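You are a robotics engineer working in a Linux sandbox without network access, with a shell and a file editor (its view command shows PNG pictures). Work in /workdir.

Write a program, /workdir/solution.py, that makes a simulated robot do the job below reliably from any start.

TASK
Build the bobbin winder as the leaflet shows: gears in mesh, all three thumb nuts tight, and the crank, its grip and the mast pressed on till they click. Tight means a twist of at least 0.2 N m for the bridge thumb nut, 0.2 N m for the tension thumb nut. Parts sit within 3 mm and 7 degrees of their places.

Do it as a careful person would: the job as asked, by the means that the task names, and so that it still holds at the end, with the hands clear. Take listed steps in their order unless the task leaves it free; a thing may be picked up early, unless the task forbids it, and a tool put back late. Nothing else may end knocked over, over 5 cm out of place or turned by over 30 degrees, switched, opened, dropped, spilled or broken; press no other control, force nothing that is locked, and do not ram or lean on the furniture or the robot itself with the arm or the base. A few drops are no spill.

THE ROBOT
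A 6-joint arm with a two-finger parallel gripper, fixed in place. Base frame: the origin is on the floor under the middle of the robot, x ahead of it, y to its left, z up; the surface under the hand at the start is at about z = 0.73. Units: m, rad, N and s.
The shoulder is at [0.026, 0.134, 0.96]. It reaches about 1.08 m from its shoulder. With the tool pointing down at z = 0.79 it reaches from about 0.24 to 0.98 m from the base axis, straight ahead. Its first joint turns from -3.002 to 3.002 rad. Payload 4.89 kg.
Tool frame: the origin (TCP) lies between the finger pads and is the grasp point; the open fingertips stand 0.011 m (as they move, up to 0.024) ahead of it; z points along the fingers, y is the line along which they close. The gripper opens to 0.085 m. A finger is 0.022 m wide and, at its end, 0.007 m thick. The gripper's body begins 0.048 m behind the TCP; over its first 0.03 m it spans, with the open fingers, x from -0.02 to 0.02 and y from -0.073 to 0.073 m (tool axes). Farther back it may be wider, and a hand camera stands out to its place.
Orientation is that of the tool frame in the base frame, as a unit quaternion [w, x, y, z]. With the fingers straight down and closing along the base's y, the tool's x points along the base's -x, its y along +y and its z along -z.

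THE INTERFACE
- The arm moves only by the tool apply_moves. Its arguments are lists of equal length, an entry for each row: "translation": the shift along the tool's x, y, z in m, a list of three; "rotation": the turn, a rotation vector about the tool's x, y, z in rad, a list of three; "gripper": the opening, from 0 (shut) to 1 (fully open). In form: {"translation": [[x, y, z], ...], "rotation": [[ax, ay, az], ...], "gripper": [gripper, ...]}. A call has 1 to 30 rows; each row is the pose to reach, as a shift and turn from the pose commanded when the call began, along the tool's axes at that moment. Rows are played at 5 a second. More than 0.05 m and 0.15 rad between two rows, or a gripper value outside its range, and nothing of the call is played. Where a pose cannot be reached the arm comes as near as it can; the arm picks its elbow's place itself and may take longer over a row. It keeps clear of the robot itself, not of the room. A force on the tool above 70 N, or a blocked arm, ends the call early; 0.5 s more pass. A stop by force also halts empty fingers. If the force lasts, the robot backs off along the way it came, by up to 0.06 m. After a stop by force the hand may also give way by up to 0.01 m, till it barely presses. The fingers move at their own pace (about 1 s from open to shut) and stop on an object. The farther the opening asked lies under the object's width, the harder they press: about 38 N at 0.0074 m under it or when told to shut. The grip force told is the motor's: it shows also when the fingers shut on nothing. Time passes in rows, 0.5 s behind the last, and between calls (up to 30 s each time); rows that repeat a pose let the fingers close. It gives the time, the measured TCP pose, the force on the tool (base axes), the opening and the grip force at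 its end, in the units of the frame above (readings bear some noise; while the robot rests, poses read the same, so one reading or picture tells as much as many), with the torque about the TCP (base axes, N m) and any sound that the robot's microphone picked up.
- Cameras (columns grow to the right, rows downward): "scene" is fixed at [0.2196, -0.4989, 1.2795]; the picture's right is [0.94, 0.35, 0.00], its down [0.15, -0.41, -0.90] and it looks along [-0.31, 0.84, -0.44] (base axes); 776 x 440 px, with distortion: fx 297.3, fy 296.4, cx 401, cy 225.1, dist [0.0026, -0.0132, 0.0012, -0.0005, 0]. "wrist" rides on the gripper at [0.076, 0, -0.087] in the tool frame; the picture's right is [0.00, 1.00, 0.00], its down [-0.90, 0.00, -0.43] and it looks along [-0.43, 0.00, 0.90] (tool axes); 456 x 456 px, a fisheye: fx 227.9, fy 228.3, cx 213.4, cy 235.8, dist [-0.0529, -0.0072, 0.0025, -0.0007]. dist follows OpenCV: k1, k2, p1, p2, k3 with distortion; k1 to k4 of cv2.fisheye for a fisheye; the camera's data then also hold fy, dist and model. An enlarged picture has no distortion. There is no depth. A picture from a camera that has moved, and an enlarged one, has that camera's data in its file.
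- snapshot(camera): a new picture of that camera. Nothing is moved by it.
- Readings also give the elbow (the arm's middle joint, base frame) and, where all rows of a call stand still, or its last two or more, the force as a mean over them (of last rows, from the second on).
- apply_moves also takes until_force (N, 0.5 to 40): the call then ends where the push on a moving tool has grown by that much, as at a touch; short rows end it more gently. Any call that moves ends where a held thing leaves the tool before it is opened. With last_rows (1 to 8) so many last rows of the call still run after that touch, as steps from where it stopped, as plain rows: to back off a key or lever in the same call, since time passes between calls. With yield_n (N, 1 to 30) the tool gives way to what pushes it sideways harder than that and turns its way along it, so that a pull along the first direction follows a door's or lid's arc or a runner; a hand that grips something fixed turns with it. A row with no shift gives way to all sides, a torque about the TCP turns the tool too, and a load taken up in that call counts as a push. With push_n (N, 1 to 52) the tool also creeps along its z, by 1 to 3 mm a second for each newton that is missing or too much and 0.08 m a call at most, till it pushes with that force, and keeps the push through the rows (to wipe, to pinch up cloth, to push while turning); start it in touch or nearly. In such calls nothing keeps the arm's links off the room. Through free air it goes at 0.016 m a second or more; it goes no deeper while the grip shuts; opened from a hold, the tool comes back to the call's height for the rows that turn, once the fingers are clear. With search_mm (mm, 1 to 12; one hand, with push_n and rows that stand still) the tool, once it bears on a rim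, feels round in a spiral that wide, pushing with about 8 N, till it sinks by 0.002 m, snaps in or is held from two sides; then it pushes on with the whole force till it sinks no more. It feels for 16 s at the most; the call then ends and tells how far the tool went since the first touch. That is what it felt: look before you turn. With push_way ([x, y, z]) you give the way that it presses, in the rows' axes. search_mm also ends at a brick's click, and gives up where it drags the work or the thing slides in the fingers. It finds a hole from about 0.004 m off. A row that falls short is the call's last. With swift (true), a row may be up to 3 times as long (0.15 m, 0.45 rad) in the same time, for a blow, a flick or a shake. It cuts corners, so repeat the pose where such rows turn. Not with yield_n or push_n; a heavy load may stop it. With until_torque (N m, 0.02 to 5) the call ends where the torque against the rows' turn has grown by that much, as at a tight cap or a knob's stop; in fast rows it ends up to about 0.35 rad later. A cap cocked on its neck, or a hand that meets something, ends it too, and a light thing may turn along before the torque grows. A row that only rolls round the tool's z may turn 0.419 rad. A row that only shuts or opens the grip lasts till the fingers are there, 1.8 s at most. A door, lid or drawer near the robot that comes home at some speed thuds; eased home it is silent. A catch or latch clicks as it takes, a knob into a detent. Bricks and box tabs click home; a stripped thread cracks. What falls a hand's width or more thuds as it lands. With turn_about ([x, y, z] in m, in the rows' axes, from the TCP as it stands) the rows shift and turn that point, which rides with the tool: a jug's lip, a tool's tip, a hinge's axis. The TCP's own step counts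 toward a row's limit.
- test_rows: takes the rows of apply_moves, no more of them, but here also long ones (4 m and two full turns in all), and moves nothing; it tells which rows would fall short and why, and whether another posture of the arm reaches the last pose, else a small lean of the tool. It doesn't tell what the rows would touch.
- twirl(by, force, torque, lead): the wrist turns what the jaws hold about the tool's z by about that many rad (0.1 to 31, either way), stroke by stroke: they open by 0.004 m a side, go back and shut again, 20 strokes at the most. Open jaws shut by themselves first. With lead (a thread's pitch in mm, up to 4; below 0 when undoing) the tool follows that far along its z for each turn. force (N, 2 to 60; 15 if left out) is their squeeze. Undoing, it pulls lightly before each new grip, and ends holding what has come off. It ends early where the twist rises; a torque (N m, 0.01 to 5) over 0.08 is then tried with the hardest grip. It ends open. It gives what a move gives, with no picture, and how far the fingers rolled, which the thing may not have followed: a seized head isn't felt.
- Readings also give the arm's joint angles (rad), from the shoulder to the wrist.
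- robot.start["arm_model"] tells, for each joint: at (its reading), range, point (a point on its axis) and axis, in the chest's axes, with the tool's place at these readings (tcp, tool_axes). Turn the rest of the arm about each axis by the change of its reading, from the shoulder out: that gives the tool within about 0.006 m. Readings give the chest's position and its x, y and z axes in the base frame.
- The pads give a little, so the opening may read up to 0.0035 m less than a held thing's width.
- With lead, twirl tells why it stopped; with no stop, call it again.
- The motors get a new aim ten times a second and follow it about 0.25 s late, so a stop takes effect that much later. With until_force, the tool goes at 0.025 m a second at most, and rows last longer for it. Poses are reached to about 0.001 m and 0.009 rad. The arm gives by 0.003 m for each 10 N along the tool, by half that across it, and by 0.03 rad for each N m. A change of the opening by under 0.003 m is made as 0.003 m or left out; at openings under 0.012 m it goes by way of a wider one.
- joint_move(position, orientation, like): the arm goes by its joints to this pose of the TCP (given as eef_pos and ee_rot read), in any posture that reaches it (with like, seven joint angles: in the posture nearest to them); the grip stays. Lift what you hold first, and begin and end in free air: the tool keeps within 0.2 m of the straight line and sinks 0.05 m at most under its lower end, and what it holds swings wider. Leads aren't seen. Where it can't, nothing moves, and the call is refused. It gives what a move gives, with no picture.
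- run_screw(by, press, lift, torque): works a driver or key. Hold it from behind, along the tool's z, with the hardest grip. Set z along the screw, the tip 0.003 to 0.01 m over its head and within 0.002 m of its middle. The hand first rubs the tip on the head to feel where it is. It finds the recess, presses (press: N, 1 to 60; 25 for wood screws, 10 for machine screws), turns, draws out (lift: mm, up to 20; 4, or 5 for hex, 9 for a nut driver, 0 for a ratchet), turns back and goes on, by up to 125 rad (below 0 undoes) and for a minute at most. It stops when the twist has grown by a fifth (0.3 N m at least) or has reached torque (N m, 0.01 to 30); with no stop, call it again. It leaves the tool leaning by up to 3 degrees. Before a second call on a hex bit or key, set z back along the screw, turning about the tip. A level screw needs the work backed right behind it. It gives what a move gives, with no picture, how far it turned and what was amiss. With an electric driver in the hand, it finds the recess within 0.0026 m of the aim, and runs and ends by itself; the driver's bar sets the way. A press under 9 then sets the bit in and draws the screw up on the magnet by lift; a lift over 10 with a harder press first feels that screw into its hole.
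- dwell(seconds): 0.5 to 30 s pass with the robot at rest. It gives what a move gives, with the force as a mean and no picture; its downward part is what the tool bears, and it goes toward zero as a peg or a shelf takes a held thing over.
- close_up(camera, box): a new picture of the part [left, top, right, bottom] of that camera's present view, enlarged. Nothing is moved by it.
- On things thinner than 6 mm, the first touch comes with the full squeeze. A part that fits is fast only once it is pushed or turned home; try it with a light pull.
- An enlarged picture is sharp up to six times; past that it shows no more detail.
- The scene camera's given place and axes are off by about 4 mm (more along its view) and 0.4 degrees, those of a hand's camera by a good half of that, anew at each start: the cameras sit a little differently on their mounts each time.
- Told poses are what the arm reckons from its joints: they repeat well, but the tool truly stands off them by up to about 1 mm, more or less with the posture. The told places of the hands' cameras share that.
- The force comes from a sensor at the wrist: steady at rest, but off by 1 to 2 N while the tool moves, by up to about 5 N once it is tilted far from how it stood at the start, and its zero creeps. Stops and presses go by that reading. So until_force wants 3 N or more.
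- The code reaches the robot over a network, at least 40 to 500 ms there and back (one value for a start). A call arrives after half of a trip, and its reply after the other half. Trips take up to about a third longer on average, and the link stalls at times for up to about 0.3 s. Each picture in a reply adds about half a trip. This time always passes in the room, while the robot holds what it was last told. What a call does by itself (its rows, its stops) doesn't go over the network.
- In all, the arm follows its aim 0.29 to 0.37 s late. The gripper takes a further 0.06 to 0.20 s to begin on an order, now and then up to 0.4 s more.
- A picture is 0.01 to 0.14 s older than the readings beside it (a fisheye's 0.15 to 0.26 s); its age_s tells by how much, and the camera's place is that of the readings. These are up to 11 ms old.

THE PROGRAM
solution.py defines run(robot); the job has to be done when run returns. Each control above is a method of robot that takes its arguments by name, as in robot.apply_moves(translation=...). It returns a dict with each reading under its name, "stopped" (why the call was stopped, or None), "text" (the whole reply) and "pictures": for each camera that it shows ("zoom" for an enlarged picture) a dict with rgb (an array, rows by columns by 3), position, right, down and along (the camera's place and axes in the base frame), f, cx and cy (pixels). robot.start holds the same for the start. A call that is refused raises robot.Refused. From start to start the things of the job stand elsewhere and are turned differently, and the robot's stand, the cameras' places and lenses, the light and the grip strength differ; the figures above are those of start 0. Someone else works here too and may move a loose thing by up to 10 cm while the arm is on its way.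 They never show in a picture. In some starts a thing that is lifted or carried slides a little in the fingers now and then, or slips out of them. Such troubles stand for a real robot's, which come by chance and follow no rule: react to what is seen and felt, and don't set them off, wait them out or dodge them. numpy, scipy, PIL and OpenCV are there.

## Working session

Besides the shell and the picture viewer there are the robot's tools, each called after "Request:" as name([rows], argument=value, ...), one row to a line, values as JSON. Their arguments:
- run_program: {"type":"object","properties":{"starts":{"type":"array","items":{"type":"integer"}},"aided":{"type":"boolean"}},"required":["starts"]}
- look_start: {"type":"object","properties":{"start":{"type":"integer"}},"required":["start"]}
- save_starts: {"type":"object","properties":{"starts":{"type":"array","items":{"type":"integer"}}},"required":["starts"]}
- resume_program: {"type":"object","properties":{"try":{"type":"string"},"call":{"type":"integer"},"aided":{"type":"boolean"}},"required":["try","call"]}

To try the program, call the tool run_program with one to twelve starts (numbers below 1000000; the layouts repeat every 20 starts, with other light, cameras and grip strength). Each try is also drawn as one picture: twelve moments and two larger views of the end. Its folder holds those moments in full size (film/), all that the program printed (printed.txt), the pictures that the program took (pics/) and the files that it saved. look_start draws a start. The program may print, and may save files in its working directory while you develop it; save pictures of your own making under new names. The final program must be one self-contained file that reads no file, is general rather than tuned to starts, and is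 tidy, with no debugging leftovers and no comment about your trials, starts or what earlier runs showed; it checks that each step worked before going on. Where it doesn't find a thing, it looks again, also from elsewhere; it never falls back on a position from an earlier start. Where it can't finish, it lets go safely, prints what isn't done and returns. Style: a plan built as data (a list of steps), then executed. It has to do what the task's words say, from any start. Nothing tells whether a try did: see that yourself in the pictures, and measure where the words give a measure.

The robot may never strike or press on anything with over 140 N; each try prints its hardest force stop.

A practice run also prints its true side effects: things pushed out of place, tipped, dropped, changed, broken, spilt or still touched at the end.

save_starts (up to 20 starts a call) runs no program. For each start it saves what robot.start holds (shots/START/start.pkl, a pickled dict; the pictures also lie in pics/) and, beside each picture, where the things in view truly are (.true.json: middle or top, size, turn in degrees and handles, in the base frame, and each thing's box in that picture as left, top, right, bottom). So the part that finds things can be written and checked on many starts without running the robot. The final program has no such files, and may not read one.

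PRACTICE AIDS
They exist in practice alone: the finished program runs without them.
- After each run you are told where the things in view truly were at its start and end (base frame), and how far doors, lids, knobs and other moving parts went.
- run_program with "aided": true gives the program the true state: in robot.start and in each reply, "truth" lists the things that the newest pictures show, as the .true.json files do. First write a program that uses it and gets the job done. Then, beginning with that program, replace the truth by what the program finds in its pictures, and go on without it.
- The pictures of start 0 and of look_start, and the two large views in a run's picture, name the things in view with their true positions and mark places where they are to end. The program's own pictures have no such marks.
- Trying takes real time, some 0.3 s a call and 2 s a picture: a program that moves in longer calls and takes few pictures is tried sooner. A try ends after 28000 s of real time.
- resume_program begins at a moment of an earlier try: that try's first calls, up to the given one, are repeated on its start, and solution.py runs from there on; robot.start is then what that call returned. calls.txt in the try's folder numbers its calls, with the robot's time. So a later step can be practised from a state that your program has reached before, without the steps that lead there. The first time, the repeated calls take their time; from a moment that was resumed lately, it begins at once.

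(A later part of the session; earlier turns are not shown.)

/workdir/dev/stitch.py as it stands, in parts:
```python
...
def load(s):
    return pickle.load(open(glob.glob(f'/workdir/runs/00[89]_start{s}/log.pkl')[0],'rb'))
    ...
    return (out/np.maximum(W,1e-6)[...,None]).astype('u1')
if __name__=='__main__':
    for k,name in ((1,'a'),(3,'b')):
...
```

View /workdir/tmp/a.png

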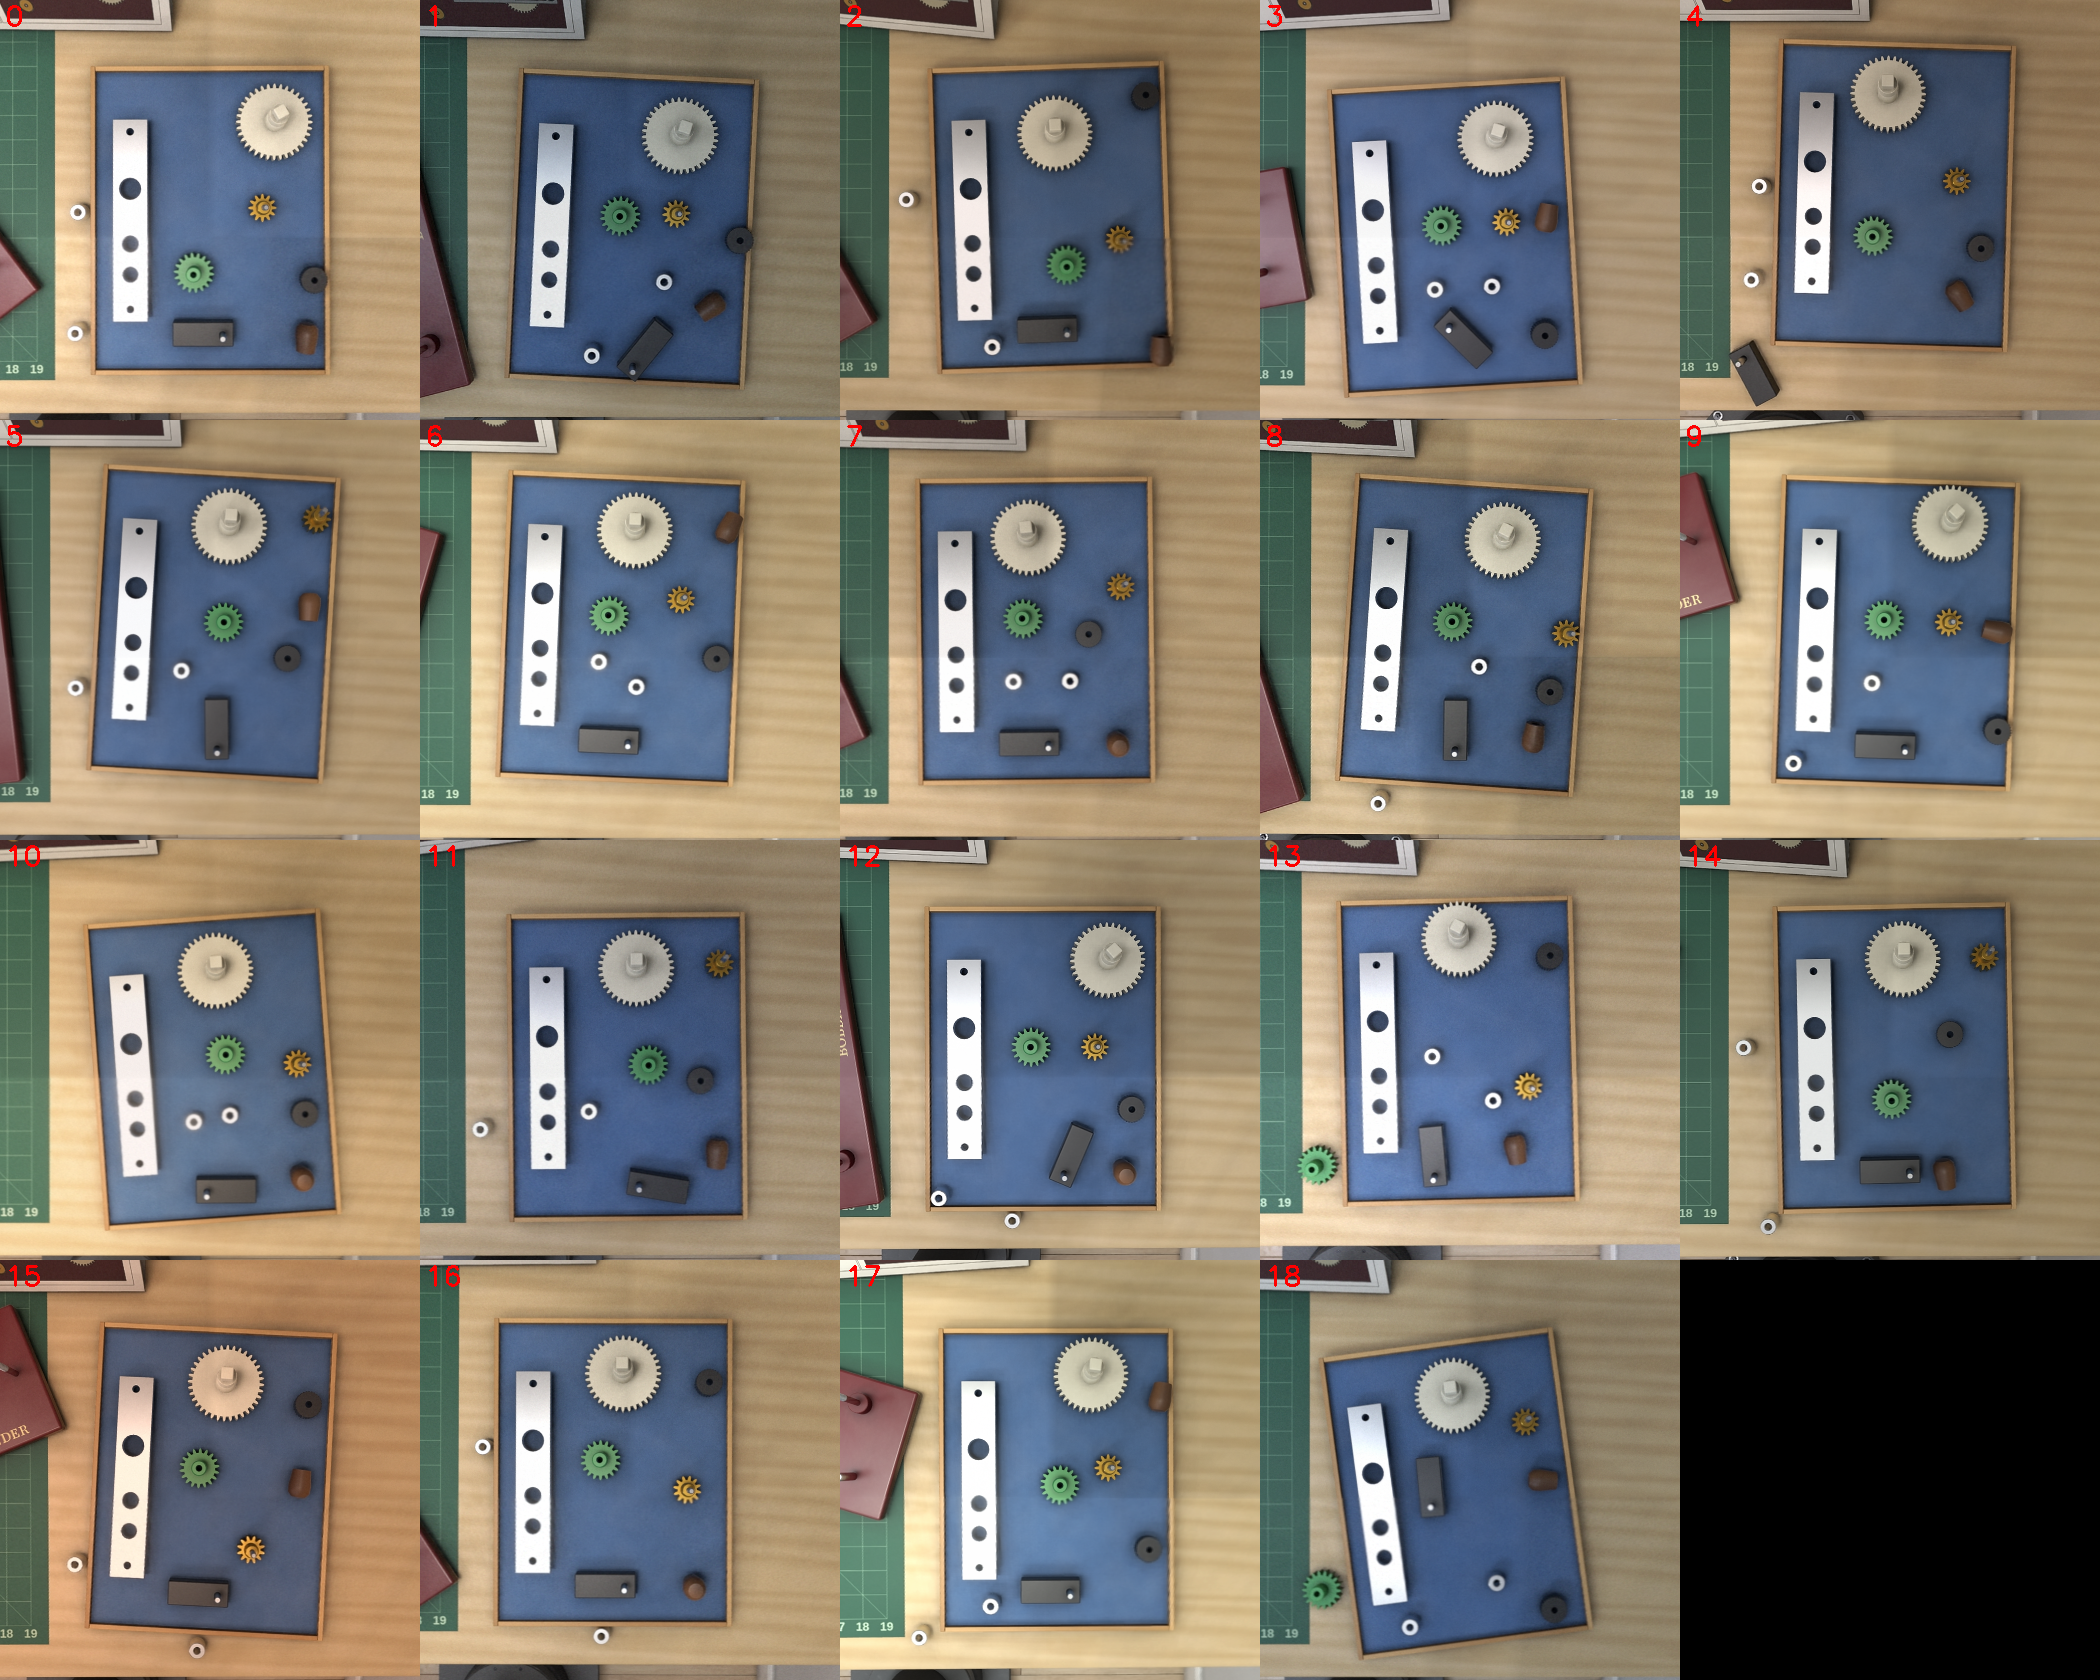

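View /workdir/tmp/b.png

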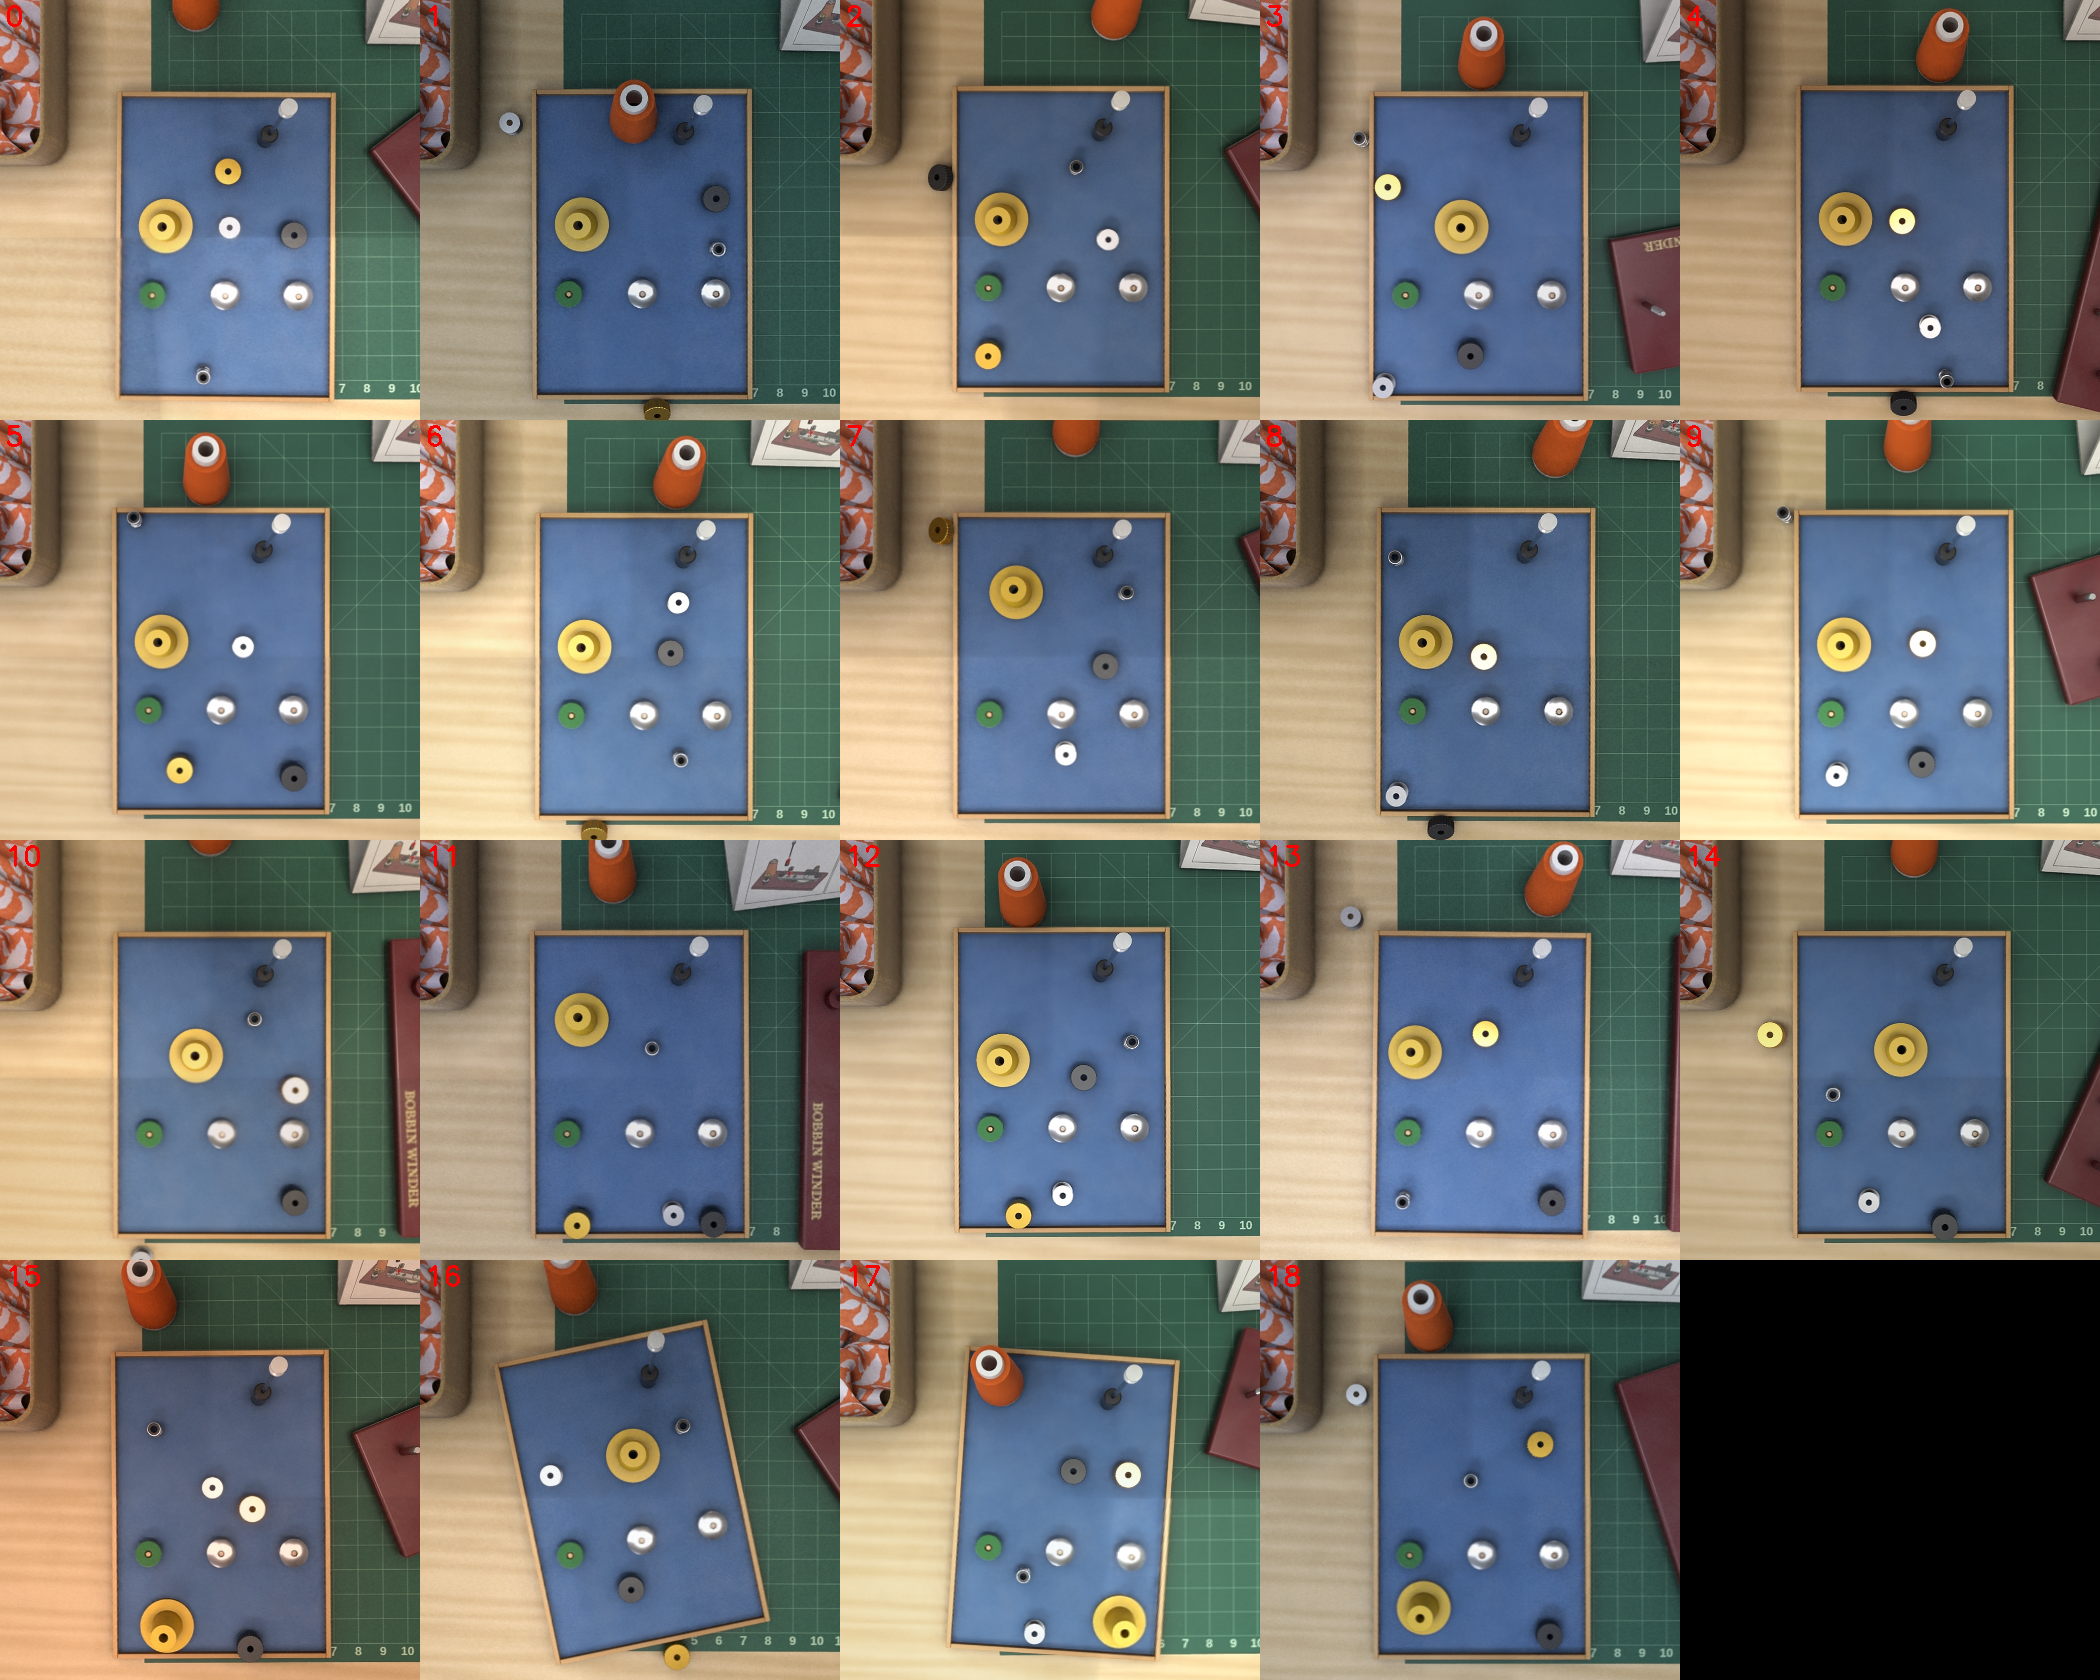

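```bash
cd /workdir
python3 -c "
import pickle,numpy as np
np.set_printoptions(precision=4,suppress=True)
for s in range(8):
    d=pickle.load(open(f'shots/{s}/start.pkl','rb')); c=d['pictures']['wrist']; m=d['arm_model']
    R=np.array(m['tool_axes']).T
    print(R.T@(c['position']-d['eef_pos']), R.T@c['along'], R.T@c['right'], c['f'],c['cx'],c['cy'],c['dist'], d['chest position'])
"
cat > dev/vision.py <<'EOF'
import numpy as np
import cv2
from scipy.spatial.transform import Rotation

MM = 0.001
EX, EY, EZ = np.eye(3)


# ----------------------------------------------------------------------------- geometry

def unit(v):
    v = np.asarray(v, float)
    return v / np.maximum(np.linalg.norm(v, axis=-1, keepdims=True), 1e-12)


def turn(vector):
    return Rotation.from_rotvec(vector).as_matrix()


def turn_vector(matrix):
    return Rotation.from_matrix(matrix).as_rotvec()


def wrap(angle, period=2 * np.pi):
    return (angle + period / 2) % period - period / 2


def heading(angle):
    return np.array([np.cos(angle), np.sin(angle), 0.0])


def bearing(v):
    return float(np.arctan2(v[1], v[0]))


def swing(a, b):
    """The smallest turn that takes direction a to direction b."""
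    axis = np.cross(a, b)
    return turn(unit(axis) * np.arctan2(np.linalg.norm(axis), np.dot(a, b)))


class Pose:
    """A rigid frame: origin p and axes R (columns)."""

    def __init__(self, p=(0, 0, 0), R=None):
        self.p = np.array(p, float)
        self.R = np.eye(3) if R is None else np.array(R, float)

    def __matmul__(self, other):
        return Pose(self.p + self.R @ other.p, self.R @ other.R)

    def inverse(self):
        return Pose(-self.R.T @ self.p, self.R.T)

    def at(self, points):
        return np.asarray(points, float) @ self.R.T + self.p

    def local(self, points):
        return (np.asarray(points, float) - self.p) @ self.R

    def shifted(self, by):
        return Pose(self.p + by, self.R)

    @property
    def axis(self):
        return self.R[:, 2]

    @property
    def yaw(self):
        return bearing(self.R[:, 0])

    @property
    def tilt(self):
        return float(np.arccos(np.clip(self.R[2, 2], -1, 1)))


def upright(p, yaw=0.0):
    return Pose(p, turn(EZ * yaw))


# ----------------------------------------------------------------------------- pictures

def told_pose(picture):
    axes = np.column_stack([picture['right'], picture['down'], picture['along']])
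    return Pose(picture['position'], Rotation.from_matrix(axes).as_matrix())


def to_pixels(lens, points):
    """Pixels of points given in the camera's frame."""
    x, y, z = points[..., 0], points[..., 1], points[..., 2]
    if lens.get('model') == 'fisheye':
        r = np.maximum(np.hypot(x, y), 1e-9)
        a = np.arctan2(r, z)
        k = lens['dist']
        scale = a * (1 + a ** 2 * (k[0] + a ** 2 * (k[1] + a ** 2 * (k[2] + a ** 2 * k[3])))) / r
        scale = np.where(a < 1.3, scale, 1e3)
    else:
        scale = 1 / np.maximum(z, 1e-6)
    return np.stack([lens['cx'] + lens['f'] * x * scale,
                     lens['cy'] + lens.get('fy', lens['f']) * y * scale], -1)


class View:
    """A picture and the place of its camera."""

    def __init__(self, picture, pose):
        self.lens = {k: v for k, v in picture.items() if k != 'rgb'}
        self.pose = pose
        self.image = cv2.GaussianBlur(picture['rgb'].astype(np.float32), (0, 0), 0.8)
        self.size = np.array(self.image.shape[1::-1])

    def pixels(self, points):
        return to_pixels(self.lens, self.pose.local(points))

    def margin(self, pixels):
        return np.minimum(pixels, self.size - 1 - pixels).min(-1)

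    def sample(self, pixels):
        flat = pixels.reshape(-1, pixels.shape[-2], 2).astype(np.float32)
        out = cv2.remap(self.image, flat, None, cv2.INTER_LINEAR, borderMode=cv2.BORDER_REPLICATE)
        return out.reshape(pixels.shape[:-1] + (3,))

    def colours(self, points):
        return self.sample(self.pixels(points))


# ----------------------------------------------------------------------------- shapes

def circle(radius, z, centre=(0, 0), count=None):
    """Points and tangents of a level circle; sizes in mm, result in m."""
    count = count or int(np.clip(radius * 6, 24, 90))
    a = np.arange(count) * 2 * np.pi / count
    points = np.c_[centre[0] + radius * np.cos(a), centre[1] + radius * np.sin(a), np.full(count, z)]
    return points * MM, np.c_[-np.sin(a), np.cos(a), 0 * a]


def segment(a, b, step=1.5):
    a, b = np.array(a, float), np.array(b, float)
    count = max(2, int(np.linalg.norm(b - a) / step))
    s = (np.arange(count) + 0.5) / count
    return (a + np.outer(s, b - a)) * MM, np.tile(unit(b - a), (count, 1))


def rectangle(x0, x1, half_width, z, step=1.5):
    corners = [(x0, -half_width, z), (x1, -half_width, z), (x1, half_width, z), (x0, half_width, z)]
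    return [segment(corners[i], corners[(i + 1) % 4], step) for i in range(4)]


class Shape:
    """The edges that a thing shows, and the solids that hide some of them (sizes in mm).

    edges: (points, tangents) pairs; cones: (x, y, r0, z0, r1, z1) whose outlines show and which
    hide what lies behind them; drums: the same without an outline; blocks: (low, high) corners.
    """

    def __init__(self, edges, cones=(), drums=(), blocks=()):
        self.points = np.vstack([e[0] for e in edges])
        self.tangents = np.vstack([e[1] for e in edges])
        self.cones = np.array(cones, float).reshape(-1, 6) * MM
        self.solids = np.vstack([self.cones, np.array(drums, float).reshape(-1, 6) * MM])
        self.blocks = np.array(blocks, float).reshape(-1, 2, 3) * MM

    def outline(self, eye):
        """The edge points, with tangents, that an eye at this place (shape's frame) sees."""
        points, tangents = [self.points], [self.tangents]
        for x, y, r0, z0, r1, z1 in self.cones:
            off = eye[:2] - (x, y)
            ratio = (r0 + (r1 - r0) * (eye[2] - z0) / (z1 - z0)) / max(np.hypot(*off), 1e-9)
            for side in (-1, 1) if abs(ratio) < 0.9 else ():
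                way = heading(bearing(off) + side * np.arccos(ratio))
                line = segment((way * r0 + (x, y, z0)) / MM, (way * r1 + (x, y, z1)) / MM)
                points.append(line[0])
                tangents.append(line[1])
        points, tangents = np.vstack(points), np.vstack(tangents)
        seen = ~self.hides(points, eye)
        return points[seen], tangents[seen]

    def hides(self, points, eye, inset=0.25 * MM):
        """Whether the solids lie between these points and the eye."""
        rays = eye - points
        rays = np.where(np.abs(rays) < 1e-9, 1e-9, rays)
        hidden = np.zeros(len(points), bool)
        for x, y, r0, z0, r1, z1 in self.solids:
            ends = np.sort((np.array([z0 + inset, z1 - inset]) - points[:, 2:]) / rays[:, 2:], 1).clip(0, 1)
            off = points[:, :2] - (x, y)
            near = -(off * rays[:, :2]).sum(1) / (rays[:, :2] ** 2).sum(1)
            for t in (ends[:, 0], ends[:, 1], np.clip(near, ends[:, 0], ends[:, 1])):
                radius = r0 + (r1 - r0) * (points[:, 2] + t * rays[:, 2] - z0) / (z1 - z0)
                inside = np.hypot(*(off + t[:, None] * rays[:, :2]).T) < radius - inset
                hidden |= inside & (ends[:, 1] > ends[:, 0])
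        for low, high in self.blocks:
            a, b = (low + inset - points) / rays, (high - inset - points) / rays
            hidden |= np.minimum(a, b).max(1).clip(0, 1) < np.maximum(a, b).min(1).clip(0, 1)
        return hidden


# ----------------------------------------------------------------------------- fitting shapes to pictures

EDGE_CONTRAST = 3.0     # grey levels per pixel at which an edge counts half


class Trace:
    """A shape's visible edge points in one view, with their normals in the picture."""

    def __init__(self, view, shape, pose, screens=()):
        local, tangents = shape.outline(pose.local(view.pose.p))
        world = pose.at(local)
        pixels = view.pixels(world)
        along = view.pixels(world + 0.1 * MM * tangents @ pose.R.T) - pixels
        depth = view.pose.local(world)[:, 2]
        keep = (view.margin(pixels) > 3) & (np.linalg.norm(along, axis=1) > 0.03 * MM * view.lens['f'] / depth)
        for solid, where in screens:
            keep &= ~solid.hides(where.local(world), where.local(view.pose.p))
        self.view, self.local, self.pixels = view, local[keep], pixels[keep]
        self.along = unit(along[keep])
        self.normal = self.along[:, ::-1] * (1, -1)
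        self.scale = view.lens['f'] / np.mean(depth)

    def match(self, reach):
        """Finds the picture's edge next to each point; gives its offset (m) and strength."""
        half = int(max(3, np.ceil(reach * self.scale))) + 2
        steps = np.arange(-half, half + 1.0)
        strip = self.pixels[:, None] + steps[None, :, None] * self.normal[:, None]
        colours = sum(self.view.sample(strip + s * self.along[:, None]) for s in (-1.5, 0, 1.5)) / 3
        slope = np.linalg.norm(colours[:, 2:] - colours[:, :-2], axis=2) / (2 * np.sqrt(3))
        left, mid, right = slope[:, :-2], slope[:, 1:-1], slope[:, 2:]
        merit = np.sqrt(mid) * ((mid >= left) & (mid > right)) * np.exp(-(steps[2:-2] / (half - 1)) ** 2)
        rows, best = np.arange(len(merit)), merit.argmax(1)
        left, mid, right = left[rows, best], mid[rows, best], right[rows, best]
        offset = steps[2:-2][best] + np.clip(0.5 * (right - left) / np.maximum(2 * mid - left - right, 1e-6), -1, 1)
        self.found = self.pixels + offset[:, None] * self.normal
        self.strength = (merit[rows, best] > 0) * mid ** 2 / (mid ** 2 + EDGE_CONTRAST ** 2)
        return offset / self.scale, self.strength

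    def linearise(self, pose):
        """Residuals (m), the points, and each residual's gradient by its point's place."""
        world = pose.at(self.local)
        pixels = self.view.pixels(world)
        residual = ((self.found - pixels) * self.normal).sum(1) / self.scale
        moved = self.view.pixels(world[:, None] + 1e-5 * np.eye(3)) - pixels[:, None]
        return residual, world, (moved * self.normal[:, None]).sum(2) / (1e-5 * self.scale)


def robust_weight(residual, width):
    return np.clip(1 - (residual / width) ** 2, 0, None) ** 2


def support(shape, pose, views, screens=(), within=0.3 * MM):
    """The share of the shape's visible edges that the pictures bear out."""
    total = count = 0
    for view in views:
        trace = Trace(view, shape, pose, screens)
        if len(trace.local):
            width = max(within, 1.2 / trace.scale)
            offset, strength = trace.match(2 * width)
            total += (strength * robust_weight(offset, 2 * width)).sum()
            count += len(offset)
    return total / max(count, 20)


def slide_search(shape, pose, view, ways, span, screens=()):
    """Shifts a shape within span along two directions to where its edges best meet the picture's."""
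    trace = Trace(view, shape, pose, screens)
    if len(trace.local) < 10:
        return pose
    shrink = max(1.0, 0.35 * MM * trace.scale)
    image = cv2.GaussianBlur(view.image, (0, 0), 0.6 * shrink)
    gx, gy = (cv2.Sobel(image, -1, *d) * (shrink / 8) for d in ((1, 0), (0, 1)))
    xx, yy, xy = (gx * gx).mean(2), (gy * gy).mean(2), (gx * gy).mean(2)
    field = np.dstack([xx - yy, 2 * xy]) / (xx + yy + (1.5 * EDGE_CONTRAST) ** 2)[..., None]
    step = max(shrink / trace.scale, span / 45)
    ticks = np.arange(-span, span + step / 2, step)
    shifts = (ticks[:, None, None] * ways[0] + ticks[None, :, None] * ways[1]).reshape(-1, 3)
    every = max(1, len(trace.local) // 150)
    world, n = pose.at(trace.local[::every]), trace.normal[::every]
    pixels = view.pixels(world[None] + shifts[:, None]).astype(np.float32)
    seen = cv2.remap(field, pixels, None, cv2.INTER_LINEAR)
    score = (seen[..., 0] * (n[:, 0] ** 2 - n[:, 1] ** 2) + seen[..., 1] * 2 * n[:, 0] * n[:, 1]).mean(1)
    return pose.shifted(shifts[score.argmax()])


def refine(shape, pose, views, slack, screens=(), reaches=(1.5, 1.0, 0.6, 0.4)):
    """Fits a shape's pose to the pictures' edges.

    slack: how far the pose may be off, as three shifts (m) and three turns (rad) about the
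    axes of the frame that the views are given in.
    """
    start, stiffness = pose, (0.3 * MM / np.maximum(slack, 1e-7)) ** 2
    for reach in reaches:
        traces = [t for t in (Trace(v, shape, pose, screens) for v in views) if len(t.local)]
        for trace in traces:
            trace.match(reach * MM)
        for _ in range(4):
            normal = np.diag(stiffness)
            pull = -stiffness * np.r_[pose.p - start.p, turn_vector(pose.R @ start.R.T)]
            for trace in traces:
                residual, world, gradient = trace.linearise(pose)
                rows = np.c_[gradient, np.cross(world - pose.p, gradient)]
                weight = trace.strength * robust_weight(residual, max(reach * MM, 2 / trace.scale))
                normal += rows.T @ (rows * weight[:, None])
                pull += rows.T @ (weight * residual)
            step = np.linalg.solve(normal, pull)
            pose = Pose(pose.p + step[:3], turn(step[3:]) @ pose.R)
    return pose
EOF
cat > dev/measure.py <<'EOF'
# dev tool: rectified views with mm grid
import sys; sys.path.insert(0,'/workdir/dev')
from vision import *
import pickle
L=pickle.load(open('/workdir/runs/006_start0/log.pkl','rb'))
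def V(n,k): 
    p=L[n,k][1]; return View(p,told_pose(p))
def plane(view,o,a,b,ha,lo,hi,res=0.1):
    xs=np.arange(-ha,ha,res); ys=np.arange(hi,lo,-res)
    P=o+MM*(xs[None,:,None]*a+ys[:,None,None]*b)
    im=np.ascontiguousarray(view.colours(P).clip(0,255).astype('u1'))
    for x in range(-int(ha)//5*5,int(ha)+1,5):
        c=int((x+ha)/res); im[::6,c:c+1]=(255,255,0) if x else (255,0,0)
    for y in range(int(lo)//5*5,int(hi)+1,5):
        r=int((hi-y)/res)
        if 0<=r<len(im): im[r,::6]=(255,255,0); cv2.putText(im,str(y),(0,r),0,0.4,(255,255,255))
    return im
if __name__=='__main__':
    parts=dict(large=([0.733,0.154,.737],10,50),middle=([0.571,0.105,.737],3.2,22),spindle=([0.664,0.103,.737],7,22),nut=([0.649,0.017,.737],3.1,14),holder=([0.159,0.61,.737],12,32),cone=([0.339,0.746,.73],12,78),mast=([0.292,0.6,.737],7,122),spring=([0.082,0.479,.737],7,15),bobbin=([0.203,0.564,.737],10,11.5),disc=([0.203,0.468,.745],13.7,2))
    ims=[]
    for n,(o,r,h) in parts.items():
        top,side=V(n,'top'),V(n,'side')
        sh=Shape([circle(r,h)])
        pose=slide_search(sh,Pose(o),top,(EX,EY),0.004); pose=refine(sh,pose,[top],np.array([1,1,0,0,0,0])*0.01)
        print(n,(pose.p-o)/MM)
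        w=unit((pose.p-side.pose.p)*[1,1,0]); a=np.cross(w,EZ)
        H=max(h,37 if n=='spindle' else 0)
        res=0.1 if H<55 else 0.2
        ha=20 if n not in('holder','cone') else 30
        im=plane(side,pose.p,a,EZ,ha,-10,(62 if H<55 else 134),res)
        ims.append(im[:720])
    cv2.imwrite('/workdir/tmp/a.png',np.hstack(ims[:5])[...,::-1]); cv2.imwrite('/workdir/tmp/b.png',np.hstack(ims[5:])[...,::-1])
EOF
python3 dev/measure.py
```

```text
[ 0.0756 -0.0005 -0.0878] [-0.4311 -0.0013  0.9023] [0.0003 1.     0.0017] 227.9 213.4 235.8 [-0.0529 -0.0072  0.0025 -0.0007] [-0.0001, -0.0, 0.9599]
[ 0.0759  0.     -0.0873] [-0.4314 -0.0002  0.9022] [0.0005 1.     0.0005] 227.9 213.4 235.8 [-0.0529 -0.0072  0.0025 -0.0007] [0.0002, -0.0, 0.9598]
[ 0.0762  0.0003 -0.0874] [-0.4313 -0.0014  0.9022] [-0.001   1.      0.0011] 227.9 213.4 235.8 [-0.0529 -0.0072  0.0025 -0.0007] [-0.0, 0.0001, 0.96]
[ 0.0761  0.0001 -0.0876] [-0.4306  0.0001  0.9025] [0.0017 1.     0.0007] 227.9 213.4 235.8 [-0.0529 -0.0072  0.0025 -0.0007] [0.0001, 0.0, 0.9599]
[ 0.0759 -0.0002 -0.0872] [-0.4308 -0.0006  0.9025] [-0.0006  1.      0.0003] 227.9 213.4 235.8 [-0.0529 -0.0072  0.0025 -0.0007] [-0.0, 0.0, 0.9599]
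[ 0.0757 -0.0004 -0.0876] [-0.4307 -0.0008  0.9025] [-0.0011  1.      0.0004] 227.9 213.4 235.8 [-0.0529 -0.0072  0.0025 -0.0007] [0.0001, 0.0001, 0.9602]
[ 0.0757  0.0004 -0.0876] [-0.43    0.0004  0.9028] [-0.0001  1.     -0.0005] 227.9 213.4 235.8 [-0.0529 -0.0072  0.0025 -0.0007] [-0.0001, -0.0, 0.9599]
[ 0.0759 -0.0001 -0.0873] [-0.4299 -0.001   0.9028] [0.0008 1.     0.0014] 227.9 213.4 235.8 [-0.0529 -0.0072  0.0025 -0.0007] [0.0001, 0.0, 0.9601]
large [ 3.57500936e+00 -2.42277818e+00 -9.36695166e-10]
middle [-1.20507487e+00 -2.60041991e+00  2.86659585e-10]
spindle [-8.52586038e-01 -3.24474692e+00 -8.39506242e-09]
nut [-8.10196570e-01 -2.58421401e+00  1.23623334e-09]
holder [ 2.79446537e-01 -2.80775447e+00  4.95091745e-08]
cone [-8.76452755e-02 -1.72130228e+00  9.56390522e-09]
mast [-1.17614004e-01 -1.41663174e+00 -1.57773794e-09]
spring [-9.16266496e-02 -2.47840648e+00 -1.57407420e-09]
bobbin [-3.37732860e-01 -3.46107291e+00  2.76612067e-09]
disc [ 9.73788563e-02 -2.49780812e+00  1.12132525e-10]
```

View /workdir/tmp/a.png

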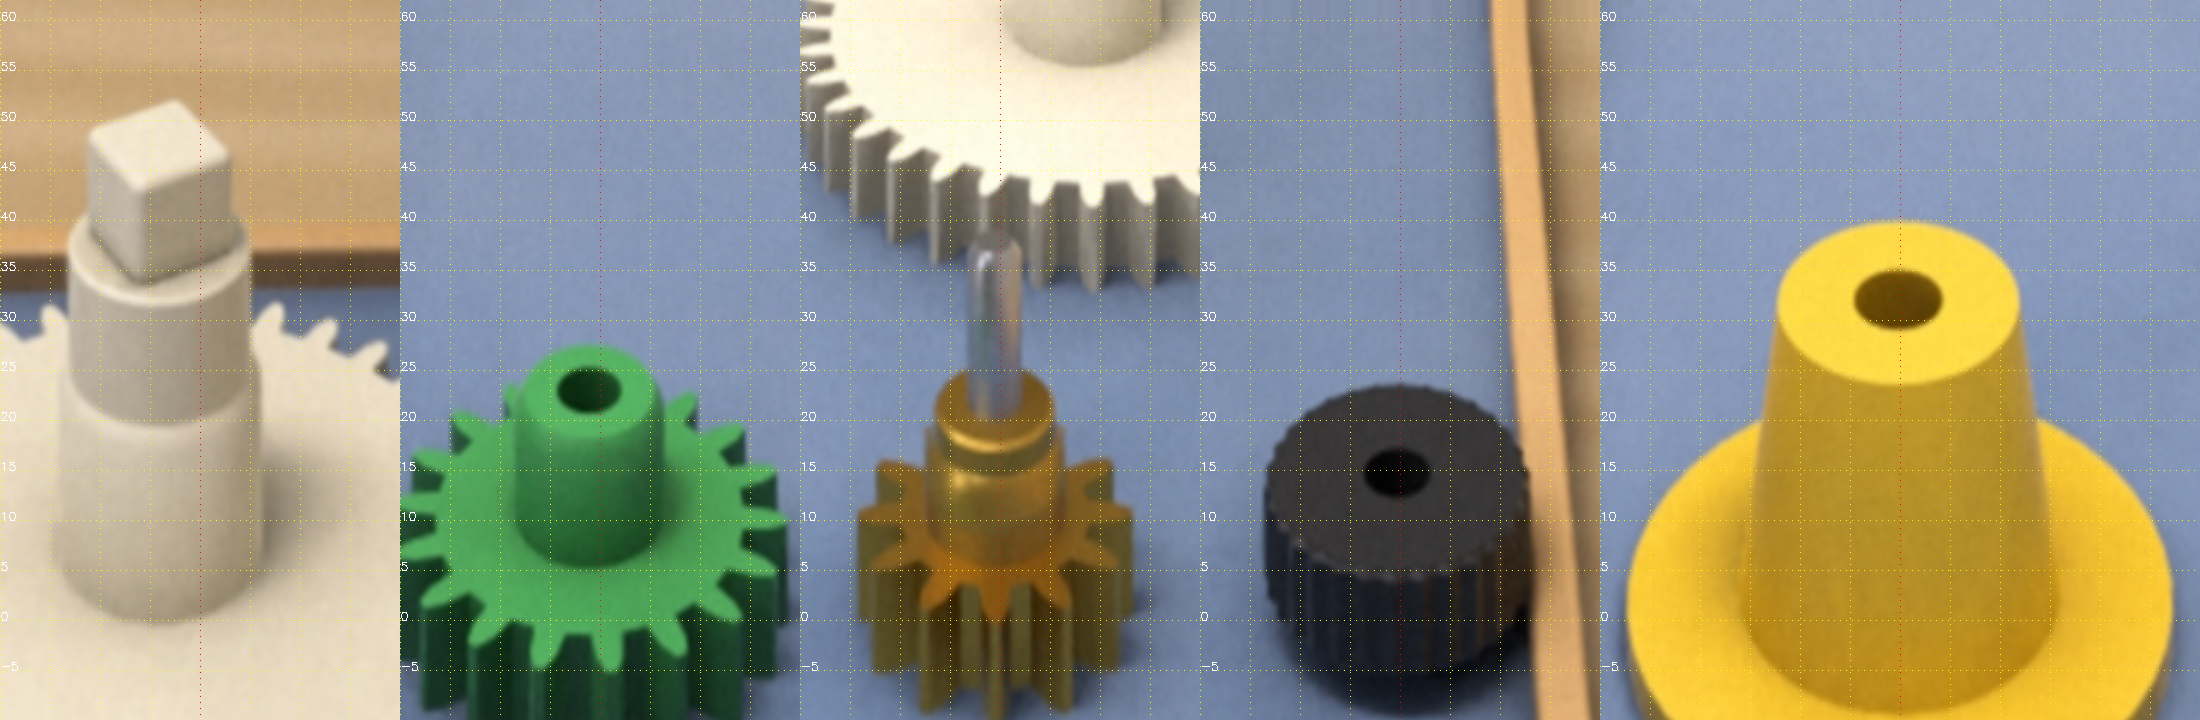

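View /workdir/tmp/b.png

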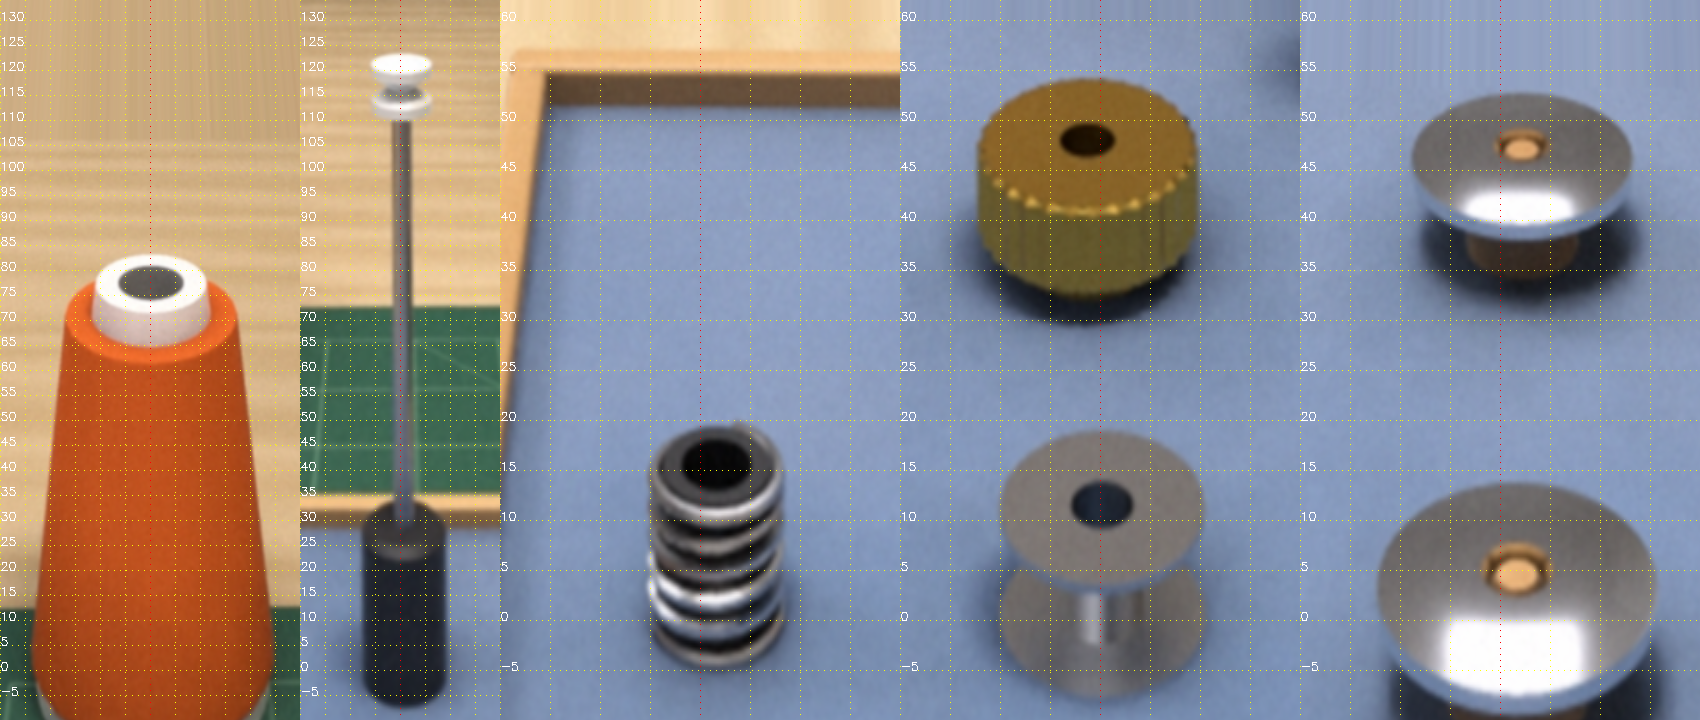

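```bash
cd /workdir; cat > dev/arm.py <<'EOF'


# ----------------------------------------------------------------------------- the arm

STRAIGHT_DOWN = np.diag([-1.0, 1.0, -1.0])
CAMERA_MOUNT = Pose([0.076, 0, -0.0875], turn(EY * np.radians(-25.5)) @ np.array([[0, -1, 0], [1, 0, 0], [0, 0, 1.0]]))
FULL_GAP = 0.085
ROW_SHIFT, ROW_TURN, ROWS = 0.045, 0.14, 30


def hand_axes(yaw, lean=(0, 0, 0)):
    """Tool axes: fingers down and the camera behind them as seen along yaw, then leant by a turn vector."""
    return turn(np.array(lean, float)) @ turn(EZ * yaw) @ STRAIGHT_DOWN


def yaw_and_lean(axes):
    lean = swing(-EZ, axes[:, 2])
    return bearing(-(lean.T @ axes)[:, 0]), turn_vector(lean)


class Arm:
    """Moves in the base frame, and pictures from the hand camera."""

    def __init__(self, robot):
        self.robot = robot
        self.reply = robot.start
        self.lens = {k: v for k, v in robot.start['pictures']['wrist'].items() if k != 'rgb'}
        self.frame_size = np.array(robot.start['pictures']['wrist']['rgb'].shape[1::-1])
        self.mount_error = Pose()
        self.opening = min(1.0, self.gap / FULL_GAP)
        self.aim = self.pose
        joints = np.array(robot.start['arm_model']['point']) + robot.start['chest position']
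        self.pivot = joints[0]
        self.side_offset = np.linalg.norm(joints[1] - joints[0])
        self.span = np.linalg.norm(joints[3] - joints[1] - robot.start['arm_model']['axis'][1] * np.dot(
            joints[3] - joints[1], robot.start['arm_model']['axis'][1]) * np.ones(3)) + 0.392

    @property
    def pose(self):
        w, x, y, z = self.reply['ee_rot']
        return Pose(self.reply['eef_pos'], Rotation.from_quat([x, y, z, w]).as_matrix())

    @property
    def gap(self):
        return self.reply['finger_gap']

    @property
    def force(self):
        return np.array(self.reply.get('mean force', self.reply['ft_force']), float)

    @property
    def mount(self):
        return CAMERA_MOUNT @ self.mount_error

    def azimuth(self, p):
        """The first joint's angle with the wrist over this point."""
        off = (p - self.pivot)[:2]
        return bearing(off) - np.arcsin(min(1.0, self.side_offset / np.linalg.norm(off)))

    def wrist_roll(self, pose):
        return wrap(yaw_and_lean(pose.R)[0] - self.azimuth(pose.p))

    def play(self, poses, openings=None, **options):
        """Plays rows given as poses in the base frame."""
        openings = [self.opening] * len(poses) if openings is None else openings
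        for i in range(0, len(poses), ROWS):
            steps = [self.aim.inverse() @ pose for pose in poses[i:i + ROWS]]
            self.reply = self.robot.apply_moves(
                translation=[s.p.tolist() for s in steps], rotation=[turn_vector(s.R).tolist() for s in steps],
                gripper=[float(g) for g in openings[i:i + ROWS]], **options)
            self.opening = openings[i + len(steps) - 1]
            self.aim = self.pose if self.reply['stopped'] else poses[i + len(steps) - 1]
            if self.reply['stopped']:
                break
        return self.reply['stopped']

    def path(self, start, goal, speed=1.0):
        """Eased rows from start to goal; the wrist rolls the way that its joint allows."""
        (yaw0, lean0), (_, lean1) = yaw_and_lean(start.R), yaw_and_lean(goal.R)
        roll = (self.wrist_roll(goal) - self.wrist_roll(start)) + wrap(self.azimuth(goal.p) - self.azimuth(start.p))
        length = max(np.linalg.norm(goal.p - start.p) / ROW_SHIFT,
                     (abs(roll) + np.linalg.norm(lean1 - lean0)) / ROW_TURN) / speed
        count = int(np.ceil(length + min(length * 0.6, 2.0) + 1e-6))
        pace = np.minimum(np.minimum(np.arange(count), np.arange(count)[::-1]) * 0.35 + 0.35, 1.0)
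        while length / pace.sum() * pace.max() > 1.0:
            pace = np.insert(pace, len(pace) // 2, pace.max())
        return [Pose(start.p + s * (goal.p - start.p), hand_axes(yaw0 + s * roll, lean0 + s * (lean1 - lean0)))
                for s in np.cumsum(pace) / pace.sum()]

    def move(self, *goals, speed=1.0, gap=None, rest=0, **options):
        rows, start = [], self.aim
        for goal in goals:
            rows += self.path(start, goal, speed)
            start = goal
        rows += [start] * rest
        return self.play(rows, None if gap is None else [gap / FULL_GAP] * len(rows), **options)

    def look(self, centre, radius):
        """An enlarged picture of the ball round a point."""
        camera = self.pose @ self.mount
        middle = camera.local(centre)
        across = unit(np.cross(middle, EY))
        ring = [middle + radius * (np.cos(a) * across + np.sin(a) * unit(np.cross(middle, across)))
                for a in np.arange(8) * np.pi / 4]
        pixels = to_pixels(self.lens, np.array(ring))
        low, high = np.clip(pixels.min(0), 0, self.frame_size - 20), np.clip(pixels.max(0), 20, self.frame_size)
        picture = self.robot.close_up(camera='wrist', box=[float(v) for v in (*low, *high)])['pictures']['zoom']
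        return View(picture, told_pose(picture) @ self.mount_error)
EOF
cat > dev/build.sh <<'EOF'
#!/bin/bash
cd /workdir/dev; cat "$@" > ../solution.py
EOF
chmod +x dev/build.sh
cat > dev/exp1.py <<'EOF'

import pickle
def run(robot):
    np.set_printoptions(precision=2, suppress=True)
    arm = Arm(robot)
    T = {t['name']: t for t in robot.start['truth']}
    b = T['winder base']; B = upright([b['centre'][0], b['centre'][1], 0.745], np.radians(b['yaw']))
    log = []
    raw = robot.close_up
    def err(tag):
        print(tag, (arm.pose.p-arm.aim.p)/MM, turn_vector(arm.pose.R@arm.aim.R.T)*1000, arm.reply['ft_force'], arm.reply['clock'], arm.reply['stopped'])
    def shots(tag, pts):
        for c, r in pts:
            cam = arm.pose @ arm.mount
            if to_pixels(arm.lens, cam.local(c))[1] < 30: continue
            v = arm.look(c, r)
            log.append((tag, arm.reply['eef_pos'], arm.reply['ee_rot'], arm.reply['joint angles'], dict(v.lens, rgb=v.image.clip(0,255).round().astype('u1'))))
    c = B.at([0.0, 0, 0])
    az = arm.azimuth(c)
    spots = [(B.at([x, y, 0.02]), r) for x, y, r in ((0.1, 0, 0.055), (0, 0, 0.055), (-0.085, 0, 0.075))]
    for i, (dy, h, back) in enumerate([(0, 0.93, 0.0), (0, 0.88, 0.05), (1.2, 0.93, 0.03), (2.4, 0.9, 0.03), (-1.2, 0.9, 0.03), (-2.4, 0.93, 0.0)]):
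        R = hand_axes(az+dy)
        goal = Pose([c[0], c[1], h], R).shifted(-R[:, 0]*back)
        arm.move(goal); err('move')
        arm.play([goal]*2); err('  rest')
        arm.reply = robot.dwell(seconds=1.0); err('  dwell')
        shots(i, spots)
    # small steps
    for d in (0.002, 0.0005, 0.0002, -0.0003):
        arm.move(arm.aim.shifted(EX*d)); err(f'step {d}')
    pickle.dump((log, robot.start['truth']), open('log.pkl', 'wb'))
EOF
dev/build.sh vision.py arm.py exp1.py; python3 -c "
exec(open('solution.py').read()); print(CAMERA_MOUNT.R.T.round(3))"
```

```text
[[ 0.     1.     0.   ]
 [-0.903  0.    -0.431]
 [-0.431  0.     0.903]]
```

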